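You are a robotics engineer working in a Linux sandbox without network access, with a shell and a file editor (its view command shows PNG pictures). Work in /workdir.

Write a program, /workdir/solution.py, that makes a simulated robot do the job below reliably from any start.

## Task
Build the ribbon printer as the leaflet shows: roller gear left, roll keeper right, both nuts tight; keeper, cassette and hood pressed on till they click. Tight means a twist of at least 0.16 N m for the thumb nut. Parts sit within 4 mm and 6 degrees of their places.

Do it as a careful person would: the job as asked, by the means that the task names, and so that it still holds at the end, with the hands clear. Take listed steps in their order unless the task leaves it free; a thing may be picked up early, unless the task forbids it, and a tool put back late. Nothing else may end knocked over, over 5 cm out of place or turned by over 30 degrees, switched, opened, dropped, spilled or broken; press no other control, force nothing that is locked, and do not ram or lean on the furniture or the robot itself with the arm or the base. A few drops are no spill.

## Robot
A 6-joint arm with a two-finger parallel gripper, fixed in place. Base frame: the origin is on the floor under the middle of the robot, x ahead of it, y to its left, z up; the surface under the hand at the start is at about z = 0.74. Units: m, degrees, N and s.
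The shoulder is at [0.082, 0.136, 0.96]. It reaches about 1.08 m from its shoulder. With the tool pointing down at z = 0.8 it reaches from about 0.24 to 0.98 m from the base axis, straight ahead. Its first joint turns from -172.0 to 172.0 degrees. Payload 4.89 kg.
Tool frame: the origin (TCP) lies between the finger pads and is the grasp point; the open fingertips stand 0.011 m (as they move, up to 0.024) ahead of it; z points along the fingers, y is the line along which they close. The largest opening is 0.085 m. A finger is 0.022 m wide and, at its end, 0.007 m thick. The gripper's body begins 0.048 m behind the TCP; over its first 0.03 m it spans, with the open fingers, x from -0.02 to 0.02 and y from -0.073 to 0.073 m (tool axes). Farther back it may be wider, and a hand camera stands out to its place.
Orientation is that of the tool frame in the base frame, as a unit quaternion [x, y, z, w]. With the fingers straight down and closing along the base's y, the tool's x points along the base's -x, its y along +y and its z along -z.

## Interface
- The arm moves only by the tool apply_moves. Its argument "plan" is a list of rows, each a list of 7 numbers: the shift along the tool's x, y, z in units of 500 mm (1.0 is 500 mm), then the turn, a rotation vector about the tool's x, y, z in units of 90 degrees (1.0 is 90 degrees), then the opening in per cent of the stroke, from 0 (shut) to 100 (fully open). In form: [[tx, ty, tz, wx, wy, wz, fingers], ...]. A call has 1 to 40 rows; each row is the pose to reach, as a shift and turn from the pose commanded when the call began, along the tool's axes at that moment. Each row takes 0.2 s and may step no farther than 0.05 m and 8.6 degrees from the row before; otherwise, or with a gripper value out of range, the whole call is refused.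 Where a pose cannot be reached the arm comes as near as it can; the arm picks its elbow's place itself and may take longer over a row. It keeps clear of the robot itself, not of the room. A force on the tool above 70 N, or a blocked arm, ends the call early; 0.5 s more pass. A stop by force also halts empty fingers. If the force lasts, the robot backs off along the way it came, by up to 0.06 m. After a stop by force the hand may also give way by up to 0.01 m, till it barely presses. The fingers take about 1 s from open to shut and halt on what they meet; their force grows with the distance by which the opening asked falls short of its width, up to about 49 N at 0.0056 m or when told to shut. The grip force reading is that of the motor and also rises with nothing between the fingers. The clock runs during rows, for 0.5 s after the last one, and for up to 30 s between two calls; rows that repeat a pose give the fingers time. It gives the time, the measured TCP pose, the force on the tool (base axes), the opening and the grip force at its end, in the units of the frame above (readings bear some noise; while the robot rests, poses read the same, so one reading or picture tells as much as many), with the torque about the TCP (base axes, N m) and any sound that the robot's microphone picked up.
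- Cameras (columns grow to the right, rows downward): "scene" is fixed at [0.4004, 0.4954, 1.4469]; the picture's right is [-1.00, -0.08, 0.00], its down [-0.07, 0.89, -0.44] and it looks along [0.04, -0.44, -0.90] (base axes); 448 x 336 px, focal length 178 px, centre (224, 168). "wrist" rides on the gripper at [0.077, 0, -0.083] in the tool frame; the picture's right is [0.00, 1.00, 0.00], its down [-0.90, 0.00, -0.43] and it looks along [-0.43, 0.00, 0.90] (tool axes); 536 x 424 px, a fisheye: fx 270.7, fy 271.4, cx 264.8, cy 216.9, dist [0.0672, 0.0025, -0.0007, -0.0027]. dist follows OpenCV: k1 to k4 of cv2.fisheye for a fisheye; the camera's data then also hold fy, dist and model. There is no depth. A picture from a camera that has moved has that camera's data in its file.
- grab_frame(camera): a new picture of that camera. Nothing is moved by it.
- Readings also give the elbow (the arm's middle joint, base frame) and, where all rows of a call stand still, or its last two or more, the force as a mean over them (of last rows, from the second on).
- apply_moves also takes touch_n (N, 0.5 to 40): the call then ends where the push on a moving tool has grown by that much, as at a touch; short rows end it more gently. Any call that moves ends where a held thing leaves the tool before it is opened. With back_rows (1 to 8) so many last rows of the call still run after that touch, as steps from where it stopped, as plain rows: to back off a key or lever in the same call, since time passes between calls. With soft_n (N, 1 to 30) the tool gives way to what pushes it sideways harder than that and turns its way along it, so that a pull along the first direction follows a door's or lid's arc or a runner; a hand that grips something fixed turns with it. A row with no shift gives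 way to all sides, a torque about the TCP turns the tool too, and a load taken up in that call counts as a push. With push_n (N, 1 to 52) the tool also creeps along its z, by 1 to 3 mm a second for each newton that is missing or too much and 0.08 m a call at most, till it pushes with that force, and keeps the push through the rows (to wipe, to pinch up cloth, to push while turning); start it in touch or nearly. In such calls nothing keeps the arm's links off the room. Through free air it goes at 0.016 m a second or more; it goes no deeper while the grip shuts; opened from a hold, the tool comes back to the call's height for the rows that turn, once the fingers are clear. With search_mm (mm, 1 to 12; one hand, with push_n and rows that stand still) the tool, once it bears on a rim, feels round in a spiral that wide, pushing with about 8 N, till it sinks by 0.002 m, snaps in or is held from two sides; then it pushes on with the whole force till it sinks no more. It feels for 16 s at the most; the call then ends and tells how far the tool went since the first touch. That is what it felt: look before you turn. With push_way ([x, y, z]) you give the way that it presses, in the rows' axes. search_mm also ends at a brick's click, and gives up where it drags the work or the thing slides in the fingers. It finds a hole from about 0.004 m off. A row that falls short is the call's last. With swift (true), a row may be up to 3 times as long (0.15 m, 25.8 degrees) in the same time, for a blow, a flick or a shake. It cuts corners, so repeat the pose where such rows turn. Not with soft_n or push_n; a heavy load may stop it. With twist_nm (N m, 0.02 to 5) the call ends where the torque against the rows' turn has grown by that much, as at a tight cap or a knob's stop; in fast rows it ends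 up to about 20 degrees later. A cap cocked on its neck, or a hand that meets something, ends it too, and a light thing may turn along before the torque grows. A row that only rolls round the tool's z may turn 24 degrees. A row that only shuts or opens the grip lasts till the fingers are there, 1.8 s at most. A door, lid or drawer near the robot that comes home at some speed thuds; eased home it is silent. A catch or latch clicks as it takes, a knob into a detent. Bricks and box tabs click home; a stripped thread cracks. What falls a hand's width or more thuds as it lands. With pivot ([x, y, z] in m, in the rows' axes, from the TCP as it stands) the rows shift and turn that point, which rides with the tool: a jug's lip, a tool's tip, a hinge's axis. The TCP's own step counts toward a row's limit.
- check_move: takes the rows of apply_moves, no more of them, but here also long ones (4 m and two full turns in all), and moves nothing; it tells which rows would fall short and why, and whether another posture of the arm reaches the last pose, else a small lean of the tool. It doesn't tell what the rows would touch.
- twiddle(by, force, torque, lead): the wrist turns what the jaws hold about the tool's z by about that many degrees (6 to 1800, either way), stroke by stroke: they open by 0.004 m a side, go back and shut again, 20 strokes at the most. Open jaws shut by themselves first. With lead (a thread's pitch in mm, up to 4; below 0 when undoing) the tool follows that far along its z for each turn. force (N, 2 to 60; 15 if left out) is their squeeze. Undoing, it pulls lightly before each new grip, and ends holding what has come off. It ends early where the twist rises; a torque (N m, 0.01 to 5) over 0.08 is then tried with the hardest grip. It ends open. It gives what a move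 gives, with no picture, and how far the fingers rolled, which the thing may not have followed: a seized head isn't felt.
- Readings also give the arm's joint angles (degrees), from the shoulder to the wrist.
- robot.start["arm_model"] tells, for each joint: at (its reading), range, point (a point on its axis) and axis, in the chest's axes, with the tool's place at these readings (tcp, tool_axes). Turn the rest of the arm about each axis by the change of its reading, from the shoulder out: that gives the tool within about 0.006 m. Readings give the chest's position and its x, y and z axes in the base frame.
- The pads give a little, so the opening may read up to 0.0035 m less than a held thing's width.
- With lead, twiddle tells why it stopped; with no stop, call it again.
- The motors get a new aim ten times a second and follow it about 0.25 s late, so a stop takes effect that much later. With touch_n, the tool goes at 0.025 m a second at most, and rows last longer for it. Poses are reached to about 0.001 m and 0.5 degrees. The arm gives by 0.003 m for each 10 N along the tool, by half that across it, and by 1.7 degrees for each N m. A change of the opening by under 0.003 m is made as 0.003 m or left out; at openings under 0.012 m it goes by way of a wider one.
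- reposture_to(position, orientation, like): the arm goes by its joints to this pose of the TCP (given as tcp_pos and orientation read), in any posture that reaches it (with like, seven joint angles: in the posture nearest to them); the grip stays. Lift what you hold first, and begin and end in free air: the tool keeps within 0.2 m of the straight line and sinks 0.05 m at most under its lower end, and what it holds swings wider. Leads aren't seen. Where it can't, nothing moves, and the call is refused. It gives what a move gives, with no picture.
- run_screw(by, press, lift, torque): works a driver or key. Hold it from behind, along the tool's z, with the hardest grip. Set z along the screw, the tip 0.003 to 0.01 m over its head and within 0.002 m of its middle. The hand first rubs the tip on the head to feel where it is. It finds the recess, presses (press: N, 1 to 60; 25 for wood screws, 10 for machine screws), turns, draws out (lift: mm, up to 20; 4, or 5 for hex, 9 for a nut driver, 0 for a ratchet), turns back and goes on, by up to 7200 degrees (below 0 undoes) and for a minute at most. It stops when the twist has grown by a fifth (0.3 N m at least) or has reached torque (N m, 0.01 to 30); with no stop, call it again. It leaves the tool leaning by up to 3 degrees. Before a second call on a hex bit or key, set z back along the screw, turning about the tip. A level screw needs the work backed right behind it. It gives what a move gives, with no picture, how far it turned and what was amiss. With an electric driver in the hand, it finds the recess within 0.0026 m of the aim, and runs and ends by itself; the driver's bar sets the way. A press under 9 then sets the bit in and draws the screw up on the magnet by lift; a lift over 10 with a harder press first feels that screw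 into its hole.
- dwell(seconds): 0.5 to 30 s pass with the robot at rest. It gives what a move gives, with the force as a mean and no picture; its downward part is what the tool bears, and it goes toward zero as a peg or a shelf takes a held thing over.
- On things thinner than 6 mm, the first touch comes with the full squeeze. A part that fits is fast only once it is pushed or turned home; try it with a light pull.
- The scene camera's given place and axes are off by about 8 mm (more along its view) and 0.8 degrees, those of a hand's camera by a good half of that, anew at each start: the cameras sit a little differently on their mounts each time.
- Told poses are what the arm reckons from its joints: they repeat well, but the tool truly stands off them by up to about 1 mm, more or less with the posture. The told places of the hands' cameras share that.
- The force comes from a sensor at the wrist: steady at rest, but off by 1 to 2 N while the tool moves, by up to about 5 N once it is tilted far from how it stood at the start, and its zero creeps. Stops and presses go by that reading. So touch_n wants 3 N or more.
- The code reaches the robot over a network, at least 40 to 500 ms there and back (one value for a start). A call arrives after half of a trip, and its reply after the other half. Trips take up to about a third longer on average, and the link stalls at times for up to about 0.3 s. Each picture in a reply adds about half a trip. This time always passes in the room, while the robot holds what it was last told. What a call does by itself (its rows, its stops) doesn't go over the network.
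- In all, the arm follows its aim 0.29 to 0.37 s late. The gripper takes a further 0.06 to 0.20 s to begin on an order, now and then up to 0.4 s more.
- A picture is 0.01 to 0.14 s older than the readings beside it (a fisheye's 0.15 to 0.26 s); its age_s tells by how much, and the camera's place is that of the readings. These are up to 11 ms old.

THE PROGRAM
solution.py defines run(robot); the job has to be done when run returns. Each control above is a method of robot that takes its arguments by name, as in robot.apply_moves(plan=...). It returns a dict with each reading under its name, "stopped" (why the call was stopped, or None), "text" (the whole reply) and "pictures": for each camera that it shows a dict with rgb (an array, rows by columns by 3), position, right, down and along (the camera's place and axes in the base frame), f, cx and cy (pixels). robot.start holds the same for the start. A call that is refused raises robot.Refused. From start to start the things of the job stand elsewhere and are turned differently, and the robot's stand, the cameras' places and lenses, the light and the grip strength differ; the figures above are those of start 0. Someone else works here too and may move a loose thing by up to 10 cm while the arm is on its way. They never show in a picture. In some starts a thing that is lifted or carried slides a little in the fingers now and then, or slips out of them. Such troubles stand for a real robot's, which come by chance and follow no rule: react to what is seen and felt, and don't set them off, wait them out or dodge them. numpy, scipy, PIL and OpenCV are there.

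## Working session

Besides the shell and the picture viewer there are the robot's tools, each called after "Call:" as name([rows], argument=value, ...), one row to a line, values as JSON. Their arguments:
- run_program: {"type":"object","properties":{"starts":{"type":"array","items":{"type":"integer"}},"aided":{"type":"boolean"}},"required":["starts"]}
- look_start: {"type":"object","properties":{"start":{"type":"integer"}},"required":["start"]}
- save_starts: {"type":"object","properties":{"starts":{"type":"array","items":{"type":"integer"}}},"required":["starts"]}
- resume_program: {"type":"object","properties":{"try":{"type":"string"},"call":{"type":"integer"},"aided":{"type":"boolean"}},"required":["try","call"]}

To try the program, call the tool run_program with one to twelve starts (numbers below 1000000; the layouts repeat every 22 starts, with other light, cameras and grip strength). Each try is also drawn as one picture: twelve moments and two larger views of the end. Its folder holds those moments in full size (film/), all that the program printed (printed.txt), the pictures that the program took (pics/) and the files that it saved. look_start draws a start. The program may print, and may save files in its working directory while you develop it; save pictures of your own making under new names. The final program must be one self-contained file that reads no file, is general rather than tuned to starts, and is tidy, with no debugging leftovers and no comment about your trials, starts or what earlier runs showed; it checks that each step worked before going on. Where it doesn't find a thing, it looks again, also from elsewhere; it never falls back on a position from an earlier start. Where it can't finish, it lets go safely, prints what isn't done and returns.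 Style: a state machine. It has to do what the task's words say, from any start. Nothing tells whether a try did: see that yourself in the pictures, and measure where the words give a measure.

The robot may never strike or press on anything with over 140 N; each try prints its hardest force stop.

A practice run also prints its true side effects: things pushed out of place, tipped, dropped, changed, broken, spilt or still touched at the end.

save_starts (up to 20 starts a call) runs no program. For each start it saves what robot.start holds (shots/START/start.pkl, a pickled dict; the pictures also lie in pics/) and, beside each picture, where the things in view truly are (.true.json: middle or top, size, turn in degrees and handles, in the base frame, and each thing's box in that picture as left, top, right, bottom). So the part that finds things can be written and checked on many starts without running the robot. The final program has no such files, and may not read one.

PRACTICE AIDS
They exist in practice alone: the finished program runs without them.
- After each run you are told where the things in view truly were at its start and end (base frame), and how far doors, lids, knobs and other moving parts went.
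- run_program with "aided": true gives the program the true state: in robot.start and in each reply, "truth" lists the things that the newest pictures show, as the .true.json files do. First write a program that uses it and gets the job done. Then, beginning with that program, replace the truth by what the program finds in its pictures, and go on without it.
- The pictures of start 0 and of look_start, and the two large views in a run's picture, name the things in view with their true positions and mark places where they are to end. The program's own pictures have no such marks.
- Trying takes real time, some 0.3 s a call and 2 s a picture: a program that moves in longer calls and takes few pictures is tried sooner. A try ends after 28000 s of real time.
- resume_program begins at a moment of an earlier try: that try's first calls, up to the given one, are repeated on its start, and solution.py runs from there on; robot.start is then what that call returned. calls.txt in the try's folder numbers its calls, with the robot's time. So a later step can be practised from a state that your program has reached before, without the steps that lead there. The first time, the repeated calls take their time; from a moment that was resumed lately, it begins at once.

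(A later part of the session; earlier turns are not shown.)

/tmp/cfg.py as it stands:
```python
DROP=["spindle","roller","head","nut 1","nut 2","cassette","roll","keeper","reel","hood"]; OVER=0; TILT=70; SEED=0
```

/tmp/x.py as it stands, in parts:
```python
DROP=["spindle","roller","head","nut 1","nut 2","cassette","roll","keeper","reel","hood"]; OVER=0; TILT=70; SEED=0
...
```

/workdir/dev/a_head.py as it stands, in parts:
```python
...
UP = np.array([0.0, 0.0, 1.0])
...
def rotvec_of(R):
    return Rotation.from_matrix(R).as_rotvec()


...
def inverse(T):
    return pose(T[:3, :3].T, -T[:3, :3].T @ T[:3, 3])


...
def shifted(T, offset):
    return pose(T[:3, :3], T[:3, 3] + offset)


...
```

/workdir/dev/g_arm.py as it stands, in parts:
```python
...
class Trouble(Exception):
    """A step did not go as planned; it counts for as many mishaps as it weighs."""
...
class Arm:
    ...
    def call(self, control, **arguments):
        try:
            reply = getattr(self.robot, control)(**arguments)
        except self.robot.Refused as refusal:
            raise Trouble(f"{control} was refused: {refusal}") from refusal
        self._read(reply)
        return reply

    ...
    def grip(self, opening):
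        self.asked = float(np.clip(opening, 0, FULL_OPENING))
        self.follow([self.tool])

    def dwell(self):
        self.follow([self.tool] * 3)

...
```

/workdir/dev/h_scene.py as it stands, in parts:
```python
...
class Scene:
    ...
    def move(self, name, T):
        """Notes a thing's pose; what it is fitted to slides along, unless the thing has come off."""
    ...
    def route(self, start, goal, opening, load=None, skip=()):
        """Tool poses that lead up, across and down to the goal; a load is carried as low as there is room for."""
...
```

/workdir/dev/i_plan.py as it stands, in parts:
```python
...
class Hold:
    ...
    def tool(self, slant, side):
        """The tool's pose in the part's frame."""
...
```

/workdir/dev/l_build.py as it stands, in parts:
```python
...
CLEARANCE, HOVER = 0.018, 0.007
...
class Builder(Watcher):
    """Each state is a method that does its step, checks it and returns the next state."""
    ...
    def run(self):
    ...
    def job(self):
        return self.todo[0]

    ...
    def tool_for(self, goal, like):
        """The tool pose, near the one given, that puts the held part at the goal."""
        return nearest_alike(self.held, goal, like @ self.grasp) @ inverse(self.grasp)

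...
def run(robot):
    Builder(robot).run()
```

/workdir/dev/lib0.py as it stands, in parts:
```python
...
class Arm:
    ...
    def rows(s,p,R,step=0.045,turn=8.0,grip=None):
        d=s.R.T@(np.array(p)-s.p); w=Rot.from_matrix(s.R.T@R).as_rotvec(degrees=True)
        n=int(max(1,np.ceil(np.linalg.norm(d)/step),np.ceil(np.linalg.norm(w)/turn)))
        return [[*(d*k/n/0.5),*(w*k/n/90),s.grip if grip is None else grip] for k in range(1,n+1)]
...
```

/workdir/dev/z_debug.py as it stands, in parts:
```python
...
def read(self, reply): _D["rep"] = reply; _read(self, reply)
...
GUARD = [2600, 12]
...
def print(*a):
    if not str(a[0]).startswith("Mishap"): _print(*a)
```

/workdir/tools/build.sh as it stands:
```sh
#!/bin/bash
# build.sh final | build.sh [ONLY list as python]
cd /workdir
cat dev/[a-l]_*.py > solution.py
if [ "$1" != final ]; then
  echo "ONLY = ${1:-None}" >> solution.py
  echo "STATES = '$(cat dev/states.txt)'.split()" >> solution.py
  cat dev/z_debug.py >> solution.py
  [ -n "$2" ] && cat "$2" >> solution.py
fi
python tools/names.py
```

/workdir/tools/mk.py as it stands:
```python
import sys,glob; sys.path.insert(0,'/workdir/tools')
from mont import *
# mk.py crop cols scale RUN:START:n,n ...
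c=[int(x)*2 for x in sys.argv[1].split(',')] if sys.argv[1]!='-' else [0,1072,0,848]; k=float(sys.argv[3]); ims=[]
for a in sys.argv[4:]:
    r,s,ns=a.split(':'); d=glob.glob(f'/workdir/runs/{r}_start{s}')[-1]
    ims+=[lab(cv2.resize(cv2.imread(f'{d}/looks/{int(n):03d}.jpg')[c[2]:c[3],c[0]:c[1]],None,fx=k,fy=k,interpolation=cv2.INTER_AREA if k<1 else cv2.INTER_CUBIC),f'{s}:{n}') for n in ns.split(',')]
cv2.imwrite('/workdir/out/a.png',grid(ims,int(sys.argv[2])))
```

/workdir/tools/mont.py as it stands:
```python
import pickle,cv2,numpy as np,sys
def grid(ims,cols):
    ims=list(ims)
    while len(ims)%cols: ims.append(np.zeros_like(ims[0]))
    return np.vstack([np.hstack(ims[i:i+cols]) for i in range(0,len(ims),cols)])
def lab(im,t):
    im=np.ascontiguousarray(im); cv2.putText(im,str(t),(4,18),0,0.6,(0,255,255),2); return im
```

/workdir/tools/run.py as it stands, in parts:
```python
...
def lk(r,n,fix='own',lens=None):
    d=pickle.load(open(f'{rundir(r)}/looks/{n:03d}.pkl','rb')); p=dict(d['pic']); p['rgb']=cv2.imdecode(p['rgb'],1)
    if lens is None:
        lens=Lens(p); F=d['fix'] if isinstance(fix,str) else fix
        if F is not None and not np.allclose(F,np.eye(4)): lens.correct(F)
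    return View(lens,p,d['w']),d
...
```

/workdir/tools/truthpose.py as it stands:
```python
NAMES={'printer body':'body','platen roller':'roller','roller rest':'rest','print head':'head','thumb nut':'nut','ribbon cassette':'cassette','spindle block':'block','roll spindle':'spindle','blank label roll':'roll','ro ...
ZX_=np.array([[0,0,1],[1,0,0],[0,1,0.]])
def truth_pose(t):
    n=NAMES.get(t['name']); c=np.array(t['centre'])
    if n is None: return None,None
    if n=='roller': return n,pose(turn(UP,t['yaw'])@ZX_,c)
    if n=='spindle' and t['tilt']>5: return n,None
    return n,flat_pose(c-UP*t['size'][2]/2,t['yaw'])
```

View /workdir/out/a.png

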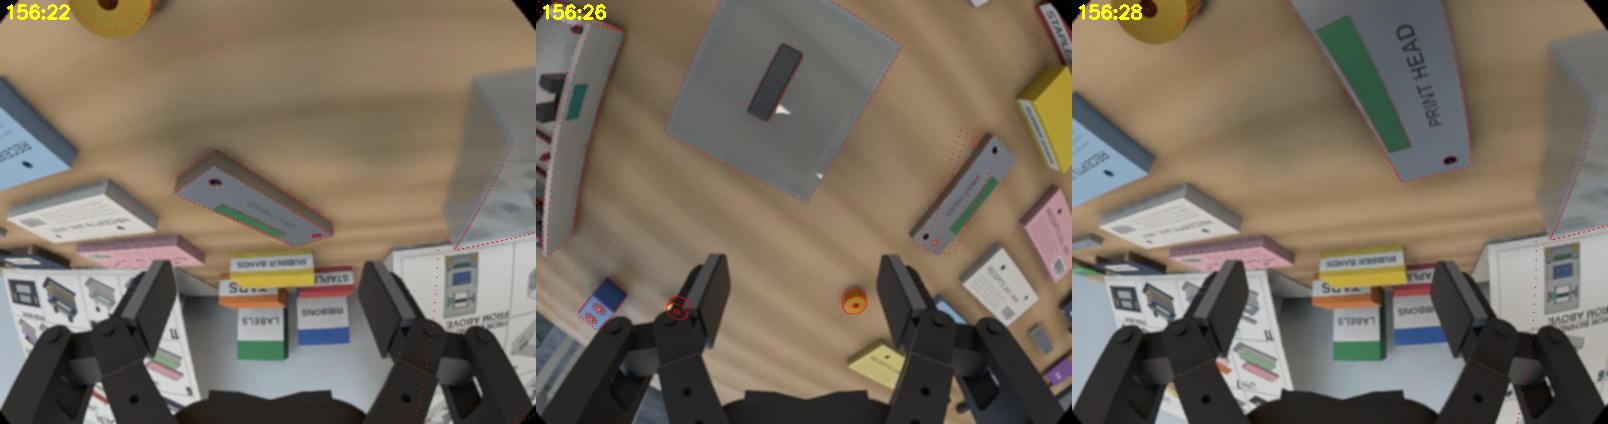

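```bash
cd /workdir && for f in runs/01[5-9]*/log.txt runs/020*/log.txt; do awk -v f=$f '/^take /{t=$0; n=0} {n++} t && n<=4 && /w85/ && /touch_n/ {print f, t; print; getline; print}' $f; done | cut -c1-170; grep -h "apply 1  d" runs/020*/log.txt runs/017*/log.txt | awk '{gsub(/\]/,"",$7); if ($7>2 || $7<-2.5) print}' | cut -c1-150 | head -20
```

```text
runs/016_start2/log.txt take head
   234s apply 10 {'touch_n': 6} d [5.2 21.1 -27.4] z26.6 F [2.0 0.8 0.1] M [-0.11 0.21 0.19] w85.2/0   
   236s apply 1  d [1.1 -0.4 9.8] z36.4 F [1.1 -1.5 14.0] M [0.09 0.24 0.31] w22.0/0   
runs/017_start118/log.txt take head
   259s apply 9 {'touch_n': 6} d [2.5 21.0 -27.7] z25.5 F [1.5 -1.8 3.2] M [-0.07 0.28 0.13] w85.3/0   
   261s apply 1  d [-0.3 -0.3 1.7] z27.2 F [0.1 -0.9 5.7] M [-0.07 0.17 0.08] w36.5/51   
runs/017_start125/log.txt take cassette
   638s apply 9 {'touch_n': 6} d [8.0 23.7 -23.7] z32.0 F [-1.5 0.7 -0.5] M [-0.05 -0.21 -0.15] w85.1/0   
   640s apply 1  d [0.0 0.0 0.4] z32.4 w31.9/41   
runs/020_start156/log.txt take head
   167s apply 10 {'touch_n': 6} d [5.5 22.6 -27.4] z26.0 F [-0.1 0.8 -0.6] M [-0.09 -0.03 -0.07] w85.3/0   
   169s apply 1  d [1.2 -0.4 10.9] z36.9 F [-0.3 0.4 1.3] M [-0.11 -0.03 -0.10] w22.4/0 stopped in row 1: the held thing left the tool  
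160s apply 1 d [0.0 0.0 -0.1 z49.7 w26.4/0
194s apply 1 d [-0.2 0.0 -2.1 z68.2 w44.0/0
601s apply 1 d [-0.4 -0.7 -1.3 z40.6 w63.6/0
667s apply 1 d [-0.5 -1.2 -0.9 z108.9 w30.4/0
682s apply 1 d [0.1 -0.1 -0.4 z60.6 w52.4/31
699s apply 1 d [0.0 -0.1 -1.2 z52.3 w62.5/0
736s apply 1 d [0.1 0.0 -0.1 z107.1 w22.0/0
118s apply 1 d [0.0 -0.1 -1.1 z74.4 w31.6/0
171s apply 1 d [-0.1 0.0 -0.1 z36.8 w32.3/0
478s apply 1 d [0.0 -0.1 -0.3 z28.9 w22.0/43
830s apply 1 d [-0.1 -0.1 -0.2 z41.0 w62.9/0
896s apply 1 d [-0.8 -1.0 -0.6 z107.7 w30.4/0
160s apply 1 d [-0.1 0.0 -1.0 z35.8 w17.6/36
173s apply 1 d [-0.2 0.0 -1.2 z46.5 w26.4/0
187s apply 1 d [0.6 0.6 -0.7 z24.0 w36.0/50
202s apply 1 d [-0.1 0.1 -0.1 z68.7 w44.0/0
632s apply 1 d [-0.1 0.0 -1.0 z39.6 w63.6/0
662s apply 1 d [-0.1 -0.1 -1.6 z75.9 w62.8/0
745s apply 1 d [0.0 0.0 -0.9 z107.7 w30.4/0
758s apply 1 d [0.0 -0.1 -0.1 z60.6 w54.0/50
```

```bash
cd /workdir && tools/build.sh "['head']"
```

```text
(no output)
```

Call:
run_program(starts=[178,200,222,184], aided=true)

```text
start 178: the program ran to its end; ended at 253 s after 72 calls; force stops 0; side effects: none; picture: runs/021_start178/film.png
truly, at the start (base frame, m): printer body middle [0.508, 0.478, 0.774], turned 9.0 degrees; roll spindle middle [0.549, 0.667, 0.792], turned 107.0 degrees; blank label roll middle [0.2, 0.67, 0.764], turned -54.0 degrees; platen roller middle [0.32, 0.489, 0.759], turned -29.0 degrees; print head middle [0.843, 0.664, 0.745], turned -61.0 degrees; roll keeper middle [0.2, 0.509, 0.747], turned 90.0 degrees; ribbon cassette middle [0.648, 0.332, 0.756], turned -100.0 degrees; roll hood middle [0.676, 0.628, 0.764], turned -78.0 degrees; thumb nut middle [0.722, 0.396, 0.747], turned 55.0 degrees; thumb nut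 middle [0.852, 0.527, 0.747], turned -91.0 degrees; roller rest middle [0.32, 0.489, 0.751], turned -29.0 degrees; spindle block middle [0.37, 0.66, 0.754], turned 0.0 degrees
truly, at the end (base frame, m): printer body middle [0.508, 0.478, 0.774], turned 9.0 degrees; roll spindle middle [0.549, 0.667, 0.792], turned 107.0 degrees; blank label roll middle [0.2, 0.67, 0.764], turned -54.0 degrees; platen roller middle [0.32, 0.489, 0.759], turned -29.0 degrees; print head middle [0.52, 0.398, 0.79], turned 9.0 degrees; roll keeper middle [0.2, 0.509, 0.747], turned 90.0 degrees; ribbon cassette middle [0.648, 0.332, 0.756], turned -100.0 degrees; roll hood middle [0.676, 0.628, 0.764], turned -78.0 degrees; thumb nut middle [0.722, 0.396, 0.747], turned 55.0 degrees; thumb nut middle [0.852, 0.527, 0.747], turned -91.0 degrees; roller rest middle [0.32, 0.489, 0.751], turned -29.0 degrees; spindle block middle [0.37, 0.66, 0.754], turned 0.0 degrees; leaflet middle [0.53, 0.873, 0.873], turned 0.0 degrees
The printer is built.

start 200: the program ran to its end; ended at 321 s after 88 calls; force stops 0; side effects: none; picture: runs/021_start200/film.png
truly, at the start (base frame, m): printer body middle [0.508, 0.478, 0.774], turned 9.0 degrees; roll spindle middle [0.549, 0.667, 0.792], turned 107.0 degrees; blank label roll middle [0.2, 0.67, 0.764], turned -54.0 degrees; platen roller middle [0.32, 0.489, 0.759], turned -29.0 degrees; print head middle [0.843, 0.664, 0.745], turned -61.0 degrees; roll keeper middle [0.2, 0.509, 0.747], turned 90.0 degrees; ribbon cassette middle [0.648, 0.332, 0.756], turned -100.0 degrees; roll hood middle [0.676, 0.628, 0.764], turned -78.0 degrees; thumb nut middle [0.722, 0.396, 0.747], turned 55.0 degrees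; thumb nut middle [0.852, 0.527, 0.747], turned -91.0 degrees
truly, at the end (base frame, m): printer body middle [0.508, 0.478, 0.774], turned 9.0 degrees; roll spindle middle [0.549, 0.667, 0.792], turned 107.0 degrees; blank label roll middle [0.2, 0.67, 0.764], turned -54.0 degrees; platen roller middle [0.32, 0.489, 0.759], turned -29.0 degrees; print head middle [0.521, 0.399, 0.79], turned 9.0 degrees; roll keeper middle [0.2, 0.509, 0.747], turned 90.0 degrees; ribbon cassette middle [0.648, 0.332, 0.756], turned -100.0 degrees; roll hood middle [0.676, 0.628, 0.764], turned -78.0 degrees; thumb nut middle [0.722, 0.396, 0.747], turned 55.0 degrees; roller rest middle [0.32, 0.489, 0.751], turned -29.0 degrees; spindle block middle [0.37, 0.66, 0.754], turned 0.0 degrees; leaflet middle [0.53, 0.873, 0.873], turned 0.0 degrees
The printer is built.

start 222: the program ran to its end; ended at 251 s after 74 calls; force stops 0; side effects: none; picture: runs/021_start222/film.png
truly, at the start (base frame, m): printer body middle [0.508, 0.478, 0.774], turned 9.0 degrees; roll spindle middle [0.549, 0.667, 0.792], turned 107.0 degrees; blank label roll middle [0.2, 0.67, 0.764], turned -54.0 degrees; platen roller middle [0.32, 0.489, 0.759], turned -29.0 degrees; print head middle [0.843, 0.664, 0.745], turned -61.0 degrees; roll keeper middle [0.2, 0.509, 0.747], turned 90.0 degrees; ribbon cassette middle [0.648, 0.332, 0.756], turned -100.0 degrees; roll hood middle [0.676, 0.628, 0.764], turned -78.0 degrees; thumb nut middle [0.722, 0.396, 0.747], turned 55.0 degrees; thumb nut middle [0.852, 0.527, 0.747], turned -91.0 degrees; roller rest middle [0.32, 0.489, 0.751], turned -29.0 degrees; spindle block middle [0.37, 0.66, 0.754], turned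 0.0 degrees
truly, at the end (base frame, m): printer body middle [0.508, 0.478, 0.774], turned 9.0 degrees; roll spindle middle [0.567, 0.699, 0.76], turned 167.0 degrees; blank label roll middle [0.2, 0.67, 0.764], turned -54.0 degrees; platen roller middle [0.32, 0.489, 0.759], turned -29.0 degrees; print head middle [0.52, 0.399, 0.79], turned 9.0 degrees; roll keeper middle [0.2, 0.509, 0.747], turned 90.0 degrees; ribbon cassette middle [0.648, 0.332, 0.756], turned -100.0 degrees; roll hood middle [0.676, 0.628, 0.764], turned -78.0 degrees; thumb nut middle [0.722, 0.396, 0.747], turned 55.0 degrees; roller rest middle [0.32, 0.489, 0.751], turned -29.0 degrees; spindle block middle [0.37, 0.66, 0.754], turned 0.0 degrees; leaflet middle [0.53, 0.873, 0.873], turned 0.0 degrees
The printer is built.

start 184: the program ran to its end; ended at 153 s after 52 calls; force stops 0; side effects: none; picture: runs/021_start184/film.png
truly, at the start (base frame, m): printer body middle [0.647, 0.383, 0.774], turned 81.0 degrees; roll spindle middle [0.621, 0.655, 0.777], turned -16.0 degrees; blank label roll middle [0.374, 0.59, 0.764], turned -103.0 degrees; platen roller middle [0.428, 0.487, 0.759], turned 6.0 degrees; print head middle [0.895, 0.535, 0.745], turned 96.0 degrees; roll keeper middle [0.369, 0.373, 0.747], turned -7.0 degrees; ribbon cassette middle [0.916, 0.253, 0.756], turned 6.0 degrees; roll hood middle [0.751, 0.547, 0.764], turned -82.0 degrees; thumb nut middle [0.747, 0.201, 0.747], turned 18.0 degrees; thumb nut middle [0.886, 0.42, 0.747], turned 83.0 degrees; roller rest middle [0.428, 0.487, 0.751], turned 6.0 degrees
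truly, at the end (base frame, m): printer body middle [0.647, 0.383, 0.774], turned 81.0 degrees; roll spindle middle [0.621, 0.655, 0.777], turned -16.0 degrees; blank label roll middle [0.374, 0.59, 0.764], turned -103.0 degrees; platen roller middle [0.428, 0.487, 0.759], turned 6.0 degrees; print head middle [0.726, 0.371, 0.79], turned 81.0 degrees; roll keeper middle [0.369, 0.373, 0.747], turned -7.0 degrees; ribbon cassette middle [0.916, 0.253, 0.756], turned 6.0 degrees; roll hood middle [0.751, 0.547, 0.764], turned -82.0 degrees; thumb nut middle [0.747, 0.201, 0.747], turned 18.0 degrees; thumb nut middle [0.886, 0.42, 0.747], turned 83.0 degrees; spindle block middle [0.588, 0.549, 0.754], turned 3.0 degrees; roller rest middle [0.428, 0.487, 0.751], turned 6.0 degrees; leaflet middle [0.63, 0.773, 0.873], turned 0.0 degrees
The printer is built.
```

```bash
cd /workdir; python tools/sm.py 021 | cut -c1-1200;  for f in runs/021*/log.txt; do awk -v f=$f '/^take /{t=$0; n=0} {n++} t && n<=4 && /w85/ && /touch_n/ {getline; print f,$0}' $f; done | cut -c1-170
```

```text
== 021_start178
   head {sweep 4 hood=0.47} table 0.74 seat [78.1 -3.2 -72.8] {ex 10 True up[-0.00 0.00 1.00] z51 flat 0.82 free 0.00} cost13.8/lean38/38/fetchup1.0 STOP:stopped in row 1: the held thing left the tool {!! 11 the fingers didn't close squarely on the head} <recover> {search head 11} pla[13]:head=0.19/5.6mm {ex 16 True up[0.00 0.00 1.00] z5 flat 0.67 free 0.67} {found 16} cost11.9/lean46/46/fetchup1.0 cpu-plan32 <set_down> ins=0.1
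   END 252.7 left []
== 021_start184
   head {sweep 3 spindle=0.35} table 0.7398 seat [79.9 4.1 -86.2] {ex 9 True up[-0.05 0.92 0.38] z38 flat 0.60 free 0.00} cost9.8/lean38/38/fetchup1.0 tak[11]:head=0.20/0.5mm <set_down> G[13]0.8mm/2.0 tak[15]:head=0.35/0.4mm ins=0.1
   END 152.8 left []
== 021_start200
   head {sweep 4} table 0.7405 seat [77.2 -2.7 -81.3] {ex 10 True up[0.00 0.00 1.00] z51 flat 0.78 free 0.00} cost14.3/lean38/38/fetchup1.0 rea[11]:head=0.65/3.4mm STOP:stopped in row 1: the held thing left the tool {!! 11 the fingers didn't close squarely on the head} <recover> {search head 11} pla[13]:head=0.15/6.2mm {ex 16 True up[0.00 0.00 1.00] z5 flat 0.62 free 0.60} {found 16} cost10.3/lean38/38/fetchup1.0 cpu-plan32 rea[17]:head=0.44/2.8mm {!! 17 the head isn't where it was} <recover> {search head 17} pla[19]:head=0.66/2.1mm {ex 22 True up[0.00 0.00 1.00] z5 flat 0.62 free 0.60} {found 22} cost10.3/lean38/38/fetchup1.0 cpu-plan32 rea[23]:head=0.43/2.4mm tak[24]:head=0.16/2.2mm <set_down> rea[27]:head=0.71/2.1mm ins=0.4 ver[34]:head=0.42/0.8mm
   END 320.8 left []
== 021_start222
   head {sweep 3} table 0.7399 seat [82.3 2.3 -84.3] {ex 9 True up[0.07 0.95 -0.30] z20 flat 0.61 free 0.00} cost13.8/lean38/38/fetchup1.0 rea[10]:head=0.61/2.3mm tak[11]:head=0.05/1.3mm tak[11]:head=0.10/1.5mm tak[11]:head=0.17/3.2mm tak[11]:head=0.43/1.8mm tak[11]:head=0.43/1.8mm tak[11]:head=0.15/2.7mm tak[11]:head=0.09/1.4mm STOP:stopped in row 4: the held thing left the tool {!! 11 the head didn't come up} <recover> {search head 11} {ex 16 True up[0.00 0.00 1.00] z5 flat 0.61 free 0.61} {found 16} cost9.7/lean38/38/fetchup1.0 cpu-plan34 rea[17]:head=0.41/0.4mm tak[18]:head=0.20/4.2mm tak[18]:head=0.41/3.8mm tak[18]:head=0.45/2.3mm tak[18]:head=0.45/2.3mm tak[18]:head=0.45/2.3mm tak[18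]:head=0.46/2.3mm tak[18]:head=0.46/2.3mm <set_down> G[24]1.7mm/1.2 G[25]1.3mm/1.0 ins=0.7 ver[27]:head=0.44/0.7mm
   END 250.3 left []
runs/021_start178/log.txt    132s apply 1  d [1.2 -0.5 10.8] z37.1 F [1.7 -0.8 2.1] M [0.17 0.09 0.06] w21.7/0 stopped in row 1: the held thing left the tool  
runs/021_start178/log.txt    207s apply 1  d [0.0 0.0 1.7] z27.2 w36.9/52   
runs/021_start184/log.txt    109s apply 1  d [0.5 0.0 1.4] z27.3 w37.3/46   
runs/021_start200/log.txt    135s apply 1  d [1.1 0.3 10.8] z37.2 F [0.4 -1.5 4.0] M [-0.05 0.13 0.09] w22.4/0 stopped in row 1: the held thing left the tool  
runs/021_start200/log.txt    267s apply 1  d [-0.1 0.0 0.9] z28.0 w36.8/47   
runs/021_start222/log.txt    193s apply 1  d [0.2 0.0 1.3] z27.7 w36.9/48   
```

```bash
cd /workdir && cat > /tmp/t.py <<'EOF'
exec(open('/workdir/tools/run.py').read())
for n in range(1,10):
    v,d=lk('021_start222',n); print(n,np.round(v.tool[:3,3],3),[(t['centre'],t['tilt']) for t in d['truth'] if t['name']=='roll spindle'], np.round(d['poses']['spindle'][:3,3],3) if 'spindle' in d['poses'] else None)
EOF
python /tmp/t.py; sed -n 1,36p runs/021_start222/log.txt | grep -v fit | cut -c1-150
```

```text
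1 [0.278 0.558 1.07 ] [([0.549, 0.667, 0.792], 0)] None
2 [0.472 0.437 1.07 ] [([0.549, 0.667, 0.792], 0)] None
3 [0.605 0.25  1.07 ] [([0.549, 0.667, 0.792], 0)] [0.541 0.641 0.771]
4 [0.511 0.482 0.885] [([0.549, 0.667, 0.792], 0)] [0.541 0.641 0.771]
5 [0.513 0.483 0.885] [([0.549, 0.667, 0.792], 0)] [0.541 0.641 0.771]
6 [0.512 0.483 0.885] [([0.549, 0.667, 0.792], 0)] [0.541 0.641 0.771]
7 [0.41  0.39  0.789] [([0.549, 0.667, 0.792], 0)] [0.557 0.635 0.771]
8 [0.544 0.684 0.882] [([0.567, 0.699, 0.76], 107)] [0.557 0.635 0.771]
9 [0.542 0.685 0.883] [([0.567, 0.699, 0.76], 107)] [0.557 0.635 0.771]
survey head
   3s apply 13  d [-5.6 -13.1 6.9] z329.9 w85.3/0   
   look 1
   31s apply 9  d [194.0 -121.3 -0.2] z329.5 w85.3/0   
   look 2
   46s apply 9  d [132.8 -186.7 0.3] z330.2 w85.3/0   
   look 3
     NOTE sweep 3
     cpu 43
calibrate head
   58s apply 20  d [-94.6 232.1 -185.2] z144.7 w85.3/0   
   look 4
   64s apply 23  d [2.2 1.5 0.3] z145.2 w85.3/0   
   look 5
   70s apply 23  d [-1.1 -0.5 0.0] z145.1 w85.3/0   
   look 6
     cpu 8
feel_table head
   84s apply 28  d [-102.2 -93.0 -95.7] z49.5 w0.0/38   
   look 7
   88s apply 14 {'touch_n': 4} d [0.0 -0.3 -25.3] z24.0 F [0.8 -0.3 0.3] M [0.05 0.09 0.03] w0.0/39 stopped in row 11: TOUCH  
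   89s apply 3  d [0.3 -0.1 40.1] z64.1 w0.0/39   
     table 0.7399 seat [82.3 2.3 -84.3]
take_stock head
```

```bash
cd /workdir && sed -n '/^take_stock/,/^plan/p' runs/021_start222/log.txt | cut -c1-150; grep -n "fit spindle" runs/021_start222/log.txt | head; python tools/mk.py - 3 0.5 021:222:1,2,3,4,5,8
```

```text
take_stock head
   94s apply 17  d [133.7 294.6 78.4] z142.5 w70.1/0   
   look 8
   99s apply 16  d [-1.5 1.1 0.0] z142.4 w70.1/0   
   look 9
     NOTE ex 9 True up[0.07 0.95 -0.30] z20 flat 0.61 free 0.00
plan head
23:     fit spindle 0.16 [-0.57 5.73 0.99][6.7 6.0 -0.3]
```

View /workdir/out/a.png

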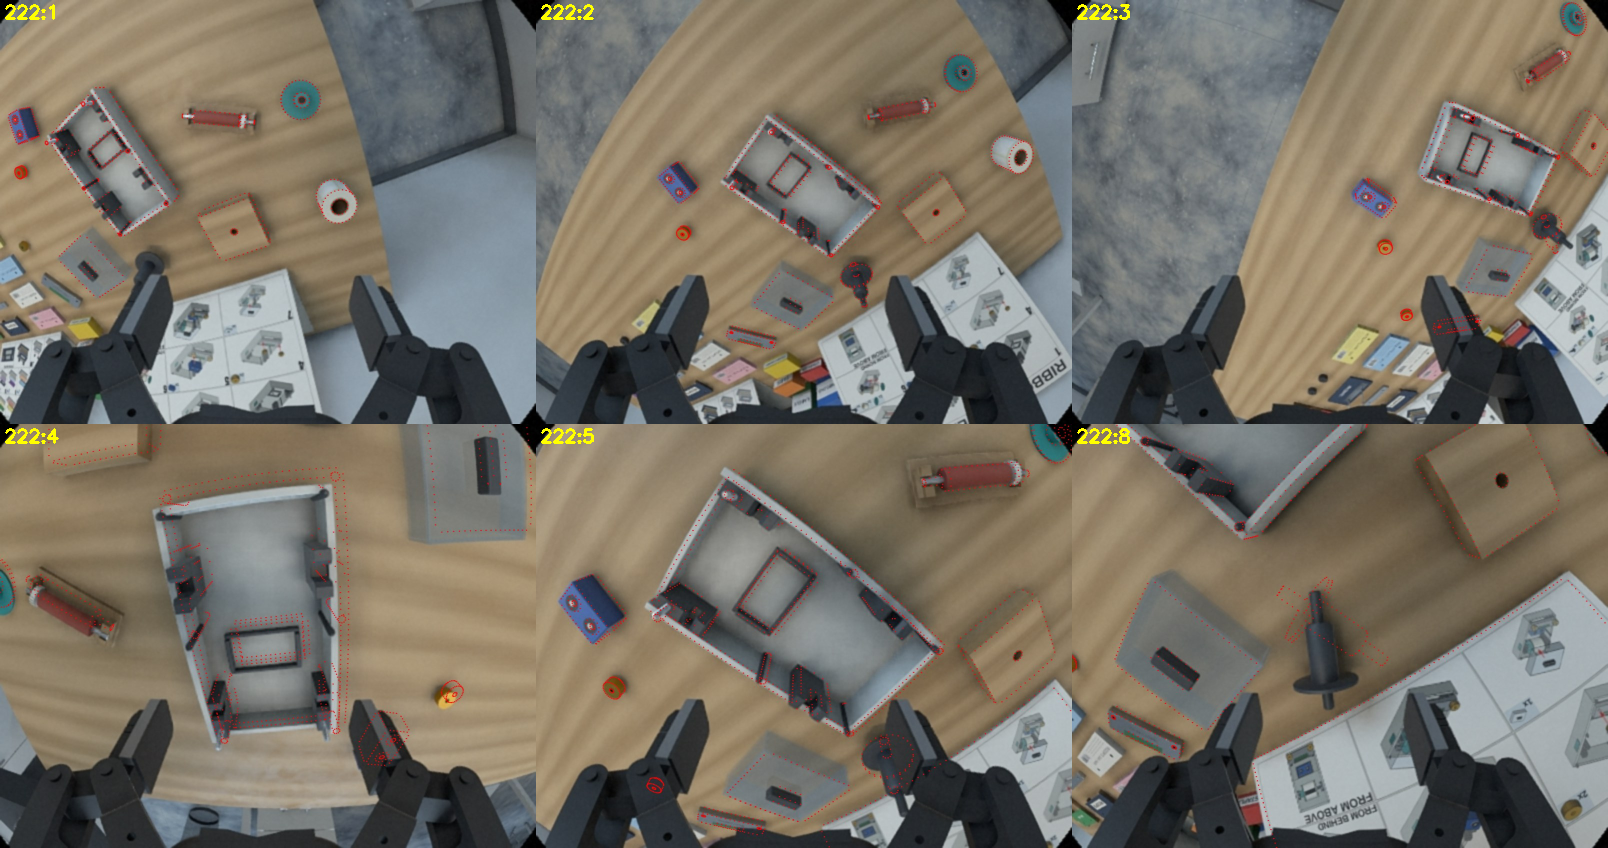

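```bash
cd /workdir && cat > dev/t_early.py <<'EOF'

# ======== practice only: lets each part fall once early in its carry
_carry = Builder.carry; _dropped = set(); _rng = None
GUARD[:] = [3600, 14]
def carry(self):
    global _rng
    _rng = _rng or np.random.default_rng(int(self.arm.lens.focal[0] * 1000) + SEED)
    name = self.job.part; arm = self.arm
    if name in DROP and name not in _dropped and self.final:
        _dropped.add(name)
        goal = self.tool_for(shifted(self.seat, (self.job.entry + CLEARANCE) * UP), self.move.place)
        path = self.scene.route(arm.tool, goal, arm.opening, self.load)
        k = int(_rng.integers(2, max(3, min(len(path) - 2, ROWS)))); w = arm.asked; rows = []
        for i, T in enumerate(path[:k + 3]):
            D = inverse(arm.tool) @ T
            rows.append([*(D[:3, 3] / 0.5).tolist(), *(np.degrees(rotvec_of(D[:3, :3])) / 90).tolist(), 100 * (w if i < k else arm.opening + 0.014) / 0.085])
        arm.call("apply_moves", plan=rows); arm.asked = arm.opening + 0.01; arm.dwell(); arm.grip(w)
        raise Trouble(f"DROP {k}/{len(path)} z{(arm.tool[2, 3] - 0.74) * 1000:.0f}")
    return _carry(self)
Builder.carry = carry
EOF
echo "DROP=['spindle','roller','head','nut 1','nut 2','cassette','roll','keeper','reel','hood']; ROWS=14; SEED=0" > /tmp/cfg.py; cat /tmp/cfg.py dev/t_early.py > /tmp/x.py; tools/build.sh None /tmp/x.py
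```

```text
(no output)
```

Call:
run_program(starts=[176,179,185,188,190,192], aided=true)

```text
start 176: the program ran to its end; ended at 681 s after 135 calls; force stops 0; side effects: none; picture: runs/022_start176/film.png
truly, at the start (base frame, m): printer body middle [0.805, 0.257, 0.774], turned -47.0 degrees; roll spindle middle [0.592, 0.354, 0.76], turned 136.0 degrees; blank label roll middle [0.684, 0.552, 0.764], turned -153.0 degrees; platen roller middle [0.594, 0.274, 0.759], turned -69.0 degrees; print head middle [0.66, 0.14, 0.745], turned -100.0 degrees; roll keeper middle [0.56, 0.495, 0.747], turned -99.0 degrees; ribbon cassette middle [0.687, 0.316, 0.756], turned 73.0 degrees; roll hood middle [0.981, 0.115, 0.764], turned -87.0 degrees; thumb nut middle [0.822, 0.053, 0.747], turned -63.0 degrees; thumb nut middle [0.719, -0.046, 0.747], turned -93.0 degrees
truly, at the end (base frame, m): printer body middle [0.805, 0.257, 0.774], turned -47.0 degrees; roll spindle middle [0.583, 0.349, 0.76], turned 136.0 degrees; blank label roll middle [0.684, 0.552, 0.764], turned -153.0 degrees; platen roller middle [0.594, 0.275, 0.759], turned -68.0 degrees; print head middle [0.66, 0.14, 0.745], turned -100.0 degrees; roll keeper middle [0.56, 0.495, 0.747], turned -99.0 degrees; ribbon cassette middle [0.687, 0.316, 0.756], turned 73.0 degrees; roll hood middle [0.981, 0.115, 0.764], turned -87.0 degrees; roller rest middle [0.594, 0.276, 0.751], turned -68.0 degrees; spindle block middle [0.728, 0.417, 0.754], turned -45.0 degrees; leaflet middle [0.993, 0.455, 0.873], turned -45.0 degrees
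Not done: spindle on block, roller on body, head on body, nut 1 on body, nut 2 on body, cassette on body, roll on spindle, keeper on spindle, reel on body, hood on body

start 179: the program ran to its end; ended at 802 s after 201 calls; force stops 0; side effects: none; picture: runs/022_start179/film.png
truly, at the start (base frame, m): printer body middle [0.629, -0.074, 0.774], turned 84.0 degrees; roll spindle middle [0.878, 0.073, 0.77], turned -82.0 degrees; blank label roll middle [0.892, 0.222, 0.764], turned -178.0 degrees; platen roller middle [0.638, 0.077, 0.759], turned -111.0 degrees; print head middle [0.484, -0.234, 0.745], turned -132.0 degrees; roll keeper middle [0.685, 0.249, 0.747], turned 107.0 degrees; ribbon cassette middle [0.823, -0.405, 0.756], turned 166.0 degrees; roll hood middle [0.803, -0.224, 0.764], turned -89.0 degrees; thumb nut middle [0.651, -0.225, 0.747], turned 56.0 degrees; thumb nut middle [0.82, -0.324, 0.747], turned 161.0 degrees; roller rest middle [0.638, 0.077, 0.751], turned -111.0 degrees; spindle block middle [0.76, 0.092, 0.754], turned -85.0 degrees
truly, at the end (base frame, m): printer body middle [0.629, -0.074, 0.774], turned 84.0 degrees; roll spindle middle [0.76, 0.092, 0.796], turned -66.0 degrees; blank label roll middle [0.892, 0.222, 0.764], turned -178.0 degrees; platen roller middle [0.644, 0.01, 0.749], turned -161.0 degrees; print head middle [0.484, -0.234, 0.745], turned -132.0 degrees; roll keeper middle [0.685, 0.249, 0.747], turned 107.0 degrees; ribbon cassette middle [0.823, -0.405, 0.756], turned 166.0 degrees; roll hood middle [0.803, -0.224, 0.764], turned -89.0 degrees; thumb nut middle [0.651, -0.225, 0.747], turned 56.0 degrees; roller rest middle [0.636, 0.078, 0.751], turned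 -113.0 degrees; spindle block middle [0.76, 0.092, 0.754], turned -85.0 degrees; leaflet middle [1.015, -0.083, 0.873], turned -89.0 degrees
Not done: roller on body, head on body, nut 1 on body, nut 2 on body, cassette on body, roll on spindle, keeper on spindle, reel on body, hood on body

start 185: the program ran to its end; ended at 1766 s after 525 calls; force stops 0; side effects: none; picture: runs/022_start185/film.png
truly, at the start (base frame, m): printer body middle [0.771, -0.306, 0.774], turned -95.0 degrees; roll spindle middle [0.715, -0.186, 0.792], turned 8.0 degrees; blank label roll middle [0.837, 0.004, 0.764], turned -86.0 degrees; platen roller middle [0.627, -0.092, 0.759], turned -100.0 degrees; print head middle [0.55, -0.243, 0.745], turned -124.0 degrees; roll keeper middle [0.68, 0.046, 0.747], turned -13.0 degrees; ribbon cassette middle [0.587, -0.499, 0.756], turned 154.0 degrees; roll hood middle [0.825, -0.474, 0.764], turned -77.0 degrees; thumb nut middle [0.589, -0.339, 0.747], turned 176.0 degrees; thumb nut middle [0.429, -0.475, 0.747], turned 25.0 degrees; roller rest middle [0.627, -0.092, 0.751], turned -100.0 degrees; spindle block middle [0.81, -0.12, 0.754], turned -90.0 degrees
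truly, at the end (base frame, m): printer body middle [0.771, -0.305, 0.774], turned -95.0 degrees; roll spindle middle [0.89, -0.112, 0.768], turned 179.0 degrees; blank label roll middle [0.89, -0.112, 0.767], turned -176.0 degrees; platen roller middle [0.702, -0.299, 0.771], turned -96.0 degrees; print head middle [0.691, -0.297, 0.79], turned -96.0 degrees; roll keeper middle [0.891, -0.144, 0.767], turned -178.0 degrees; ribbon cassette middle [0.745, -0.303, 0.764], turned -96.0 degrees; roll hood middle [0.825, -0.474, 0.764], turned -77.0 degrees; thumb nut middle [0.679, -0.344, 0.803], turned -86.0 degrees; thumb nut middle [0.688, -0.25, 0.803], turned 13.0 degrees; leaflet middle [1.014, -0.227, 0.873], turned -88.0 degrees; spindle block middle [0.81, -0.12, 0.754], turned -90.0 degrees; roller rest middle [0.628, -0.092, 0.751], turned -100.0 degrees
Not done: reel on body, hood on body

start 188: the program ran to its end; ended at 661 s after 133 calls; force stops 0; side effects: none; picture: runs/022_start188/film.png
truly, at the start (base frame, m): printer body middle [0.601, 0.588, 0.774], turned 4.0 degrees; roll spindle middle [0.362, 0.783, 0.792], turned -94.0 degrees; blank label roll middle [0.361, 0.665, 0.764], turned 65.0 degrees; platen roller middle [0.456, 0.474, 0.759], turned 12.0 degrees; print head middle [0.856, 0.555, 0.745], turned 170.0 degrees; roll keeper middle [0.235, 0.569, 0.747], turned 18.0 degrees; ribbon cassette middle [0.754, 0.548, 0.756], turned 93.0 degrees; roll hood middle [0.788, 0.694, 0.764], turned 96.0 degrees; thumb nut middle [0.775, 0.373, 0.747], turned -90.0 degrees; thumb nut middle [0.874, 0.396, 0.747], turned -116.0 degrees; roller rest middle [0.456, 0.475, 0.751], turned 12.0 degrees; spindle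 block middle [0.47, 0.71, 0.754], turned 0.0 degrees
truly, at the end (base frame, m): printer body middle [0.601, 0.588, 0.774], turned 4.0 degrees; roll spindle middle [0.394, 0.837, 0.76], turned 151.0 degrees; blank label roll middle [0.361, 0.665, 0.764], turned 65.0 degrees; platen roller middle [0.456, 0.474, 0.759], turned 12.0 degrees; roll keeper middle [0.235, 0.569, 0.747], turned 18.0 degrees; roll hood middle [0.788, 0.694, 0.764], turned 96.0 degrees; spindle block middle [0.47, 0.71, 0.754], turned 0.0 degrees; leaflet middle [0.63, 0.903, 0.873], turned 0.0 degrees; roller rest middle [0.456, 0.475, 0.751], turned 12.0 degrees
Not done: spindle on block, roller on body, head on body, nut 1 on body, nut 2 on body, cassette on body, roll on spindle, keeper on spindle, reel on body, hood on body

start 190: the program ran to its end; ended at 1537 s after 498 calls; force stops 0; side effects: none; picture: runs/022_start190/film.png
truly, at the start (base frame, m): printer body middle [0.318, -0.683, 0.774], turned 45.0 degrees; roll spindle middle [0.621, -0.483, 0.792], turned -2.0 degrees; blank label roll middle [0.665, -0.602, 0.764], turned 91.0 degrees; platen roller middle [0.399, -0.507, 0.759], turned -130.0 degrees; print head middle [0.222, -0.869, 0.745], turned -42.0 degrees; roll keeper middle [0.45, -0.566, 0.747], turned 52.0 degrees; ribbon cassette middle [0.217, -0.534, 0.756], turned -120.0 degrees; roll hood middle [0.135, -0.95, 0.764], turned -109.0 degrees; thumb nut middle [0.121, -0.722, 0.747], turned -26.0 degrees; thumb nut middle [-0.006, -0.702, 0.747], turned 53.0 degrees; roller rest middle [0.4, -0.507, 0.751], turned -130.0 degrees
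truly, at the end (base frame, m): printer body middle [0.319, -0.683, 0.774], turned 45.0 degrees; roll spindle middle [0.283, -0.65, 0.784], turned 135.0 degrees; blank label roll middle [0.283, -0.65, 0.783], turned 135.0 degrees; platen roller middle [0.368, -0.731, 0.771], turned 46.0 degrees; print head middle [0.376, -0.739, 0.79], turned 45.0 degrees; roll keeper middle [0.306, -0.627, 0.784], turned -45.0 degrees; ribbon cassette middle [0.337, -0.701, 0.764], turned -134.0 degrees; roll hood middle [0.283, -0.647, 0.81], turned -135.0 degrees; thumb nut middle [0.414, -0.711, 0.803], turned 5.0 degrees; thumb nut middle [0.348, -0.778, 0.803], turned -67.0 degrees; spindle block middle [0.488, -0.658, 0.754], turned -135.0 degrees; roller rest middle [0.399, -0.503, 0.751], turned -132.0 degrees; leaflet middle [0.506, -0.886, 0.873], turned -140.0 degrees
The printer is built.

start 192: the program ran to its end; ended at 1002 s after 237 calls; force stops 0; side effects: none; picture: runs/022_start192/film.png
truly, at the start (base frame, m): printer body middle [0.546, 0.592, 0.774], turned 25.0 degrees; roll spindle middle [0.293, 0.724, 0.76], turned 180.0 degrees; blank label roll middle [0.231, 0.801, 0.764], turned -41.0 degrees; platen roller middle [0.36, 0.454, 0.759], turned 0.0 degrees; print head middle [0.46, 0.391, 0.745], turned 0.0 degrees; roll keeper middle [0.212, 0.673, 0.747], turned 83.0 degrees; ribbon cassette middle [0.748, 0.565, 0.756], turned 12.0 degrees; roll hood middle [0.727, 0.684, 0.764], turned 172.0 degrees; thumb nut middle [0.675, 0.478, 0.747], turned -85.0 degrees; thumb nut middle [0.706, 0.334, 0.747], turned -5.0 degrees
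truly, at the end (base frame, m): printer body middle [0.546, 0.592, 0.774], turned 25.0 degrees; roll spindle middle [0.351, 0.59, 0.796], turned 168.0 degrees; blank label roll middle [0.231, 0.801, 0.764], turned -41.0 degrees; platen roller middle [0.575, 0.529, 0.771], turned 26.0 degrees; print head middle [0.538, 0.452, 0.758], turned 25.0 degrees; roll keeper middle [0.212, 0.673, 0.747], turned 83.0 degrees; ribbon cassette middle [0.748, 0.565, 0.756], turned 12.0 degrees; roll hood middle [0.727, 0.684, 0.764], turned 172.0 degrees; thumb nut middle [0.675, 0.478, 0.747], turned -85.0 degrees; thumb nut middle [0.706, 0.334, 0.747], turned -5.0 degrees; roller rest middle [0.36, 0.455, 0.751], turned 0.0 degrees; spindle block middle [0.352, 0.59, 0.754], turned 30.0 degrees; leaflet middle [0.53, 0.873, 0.873], turned 0.0 degrees
Not done: head on body, nut 1 on body, nut 2 on body, cassette on body, roll on spindle, keeper on spindle, reel on body, hood on body
```

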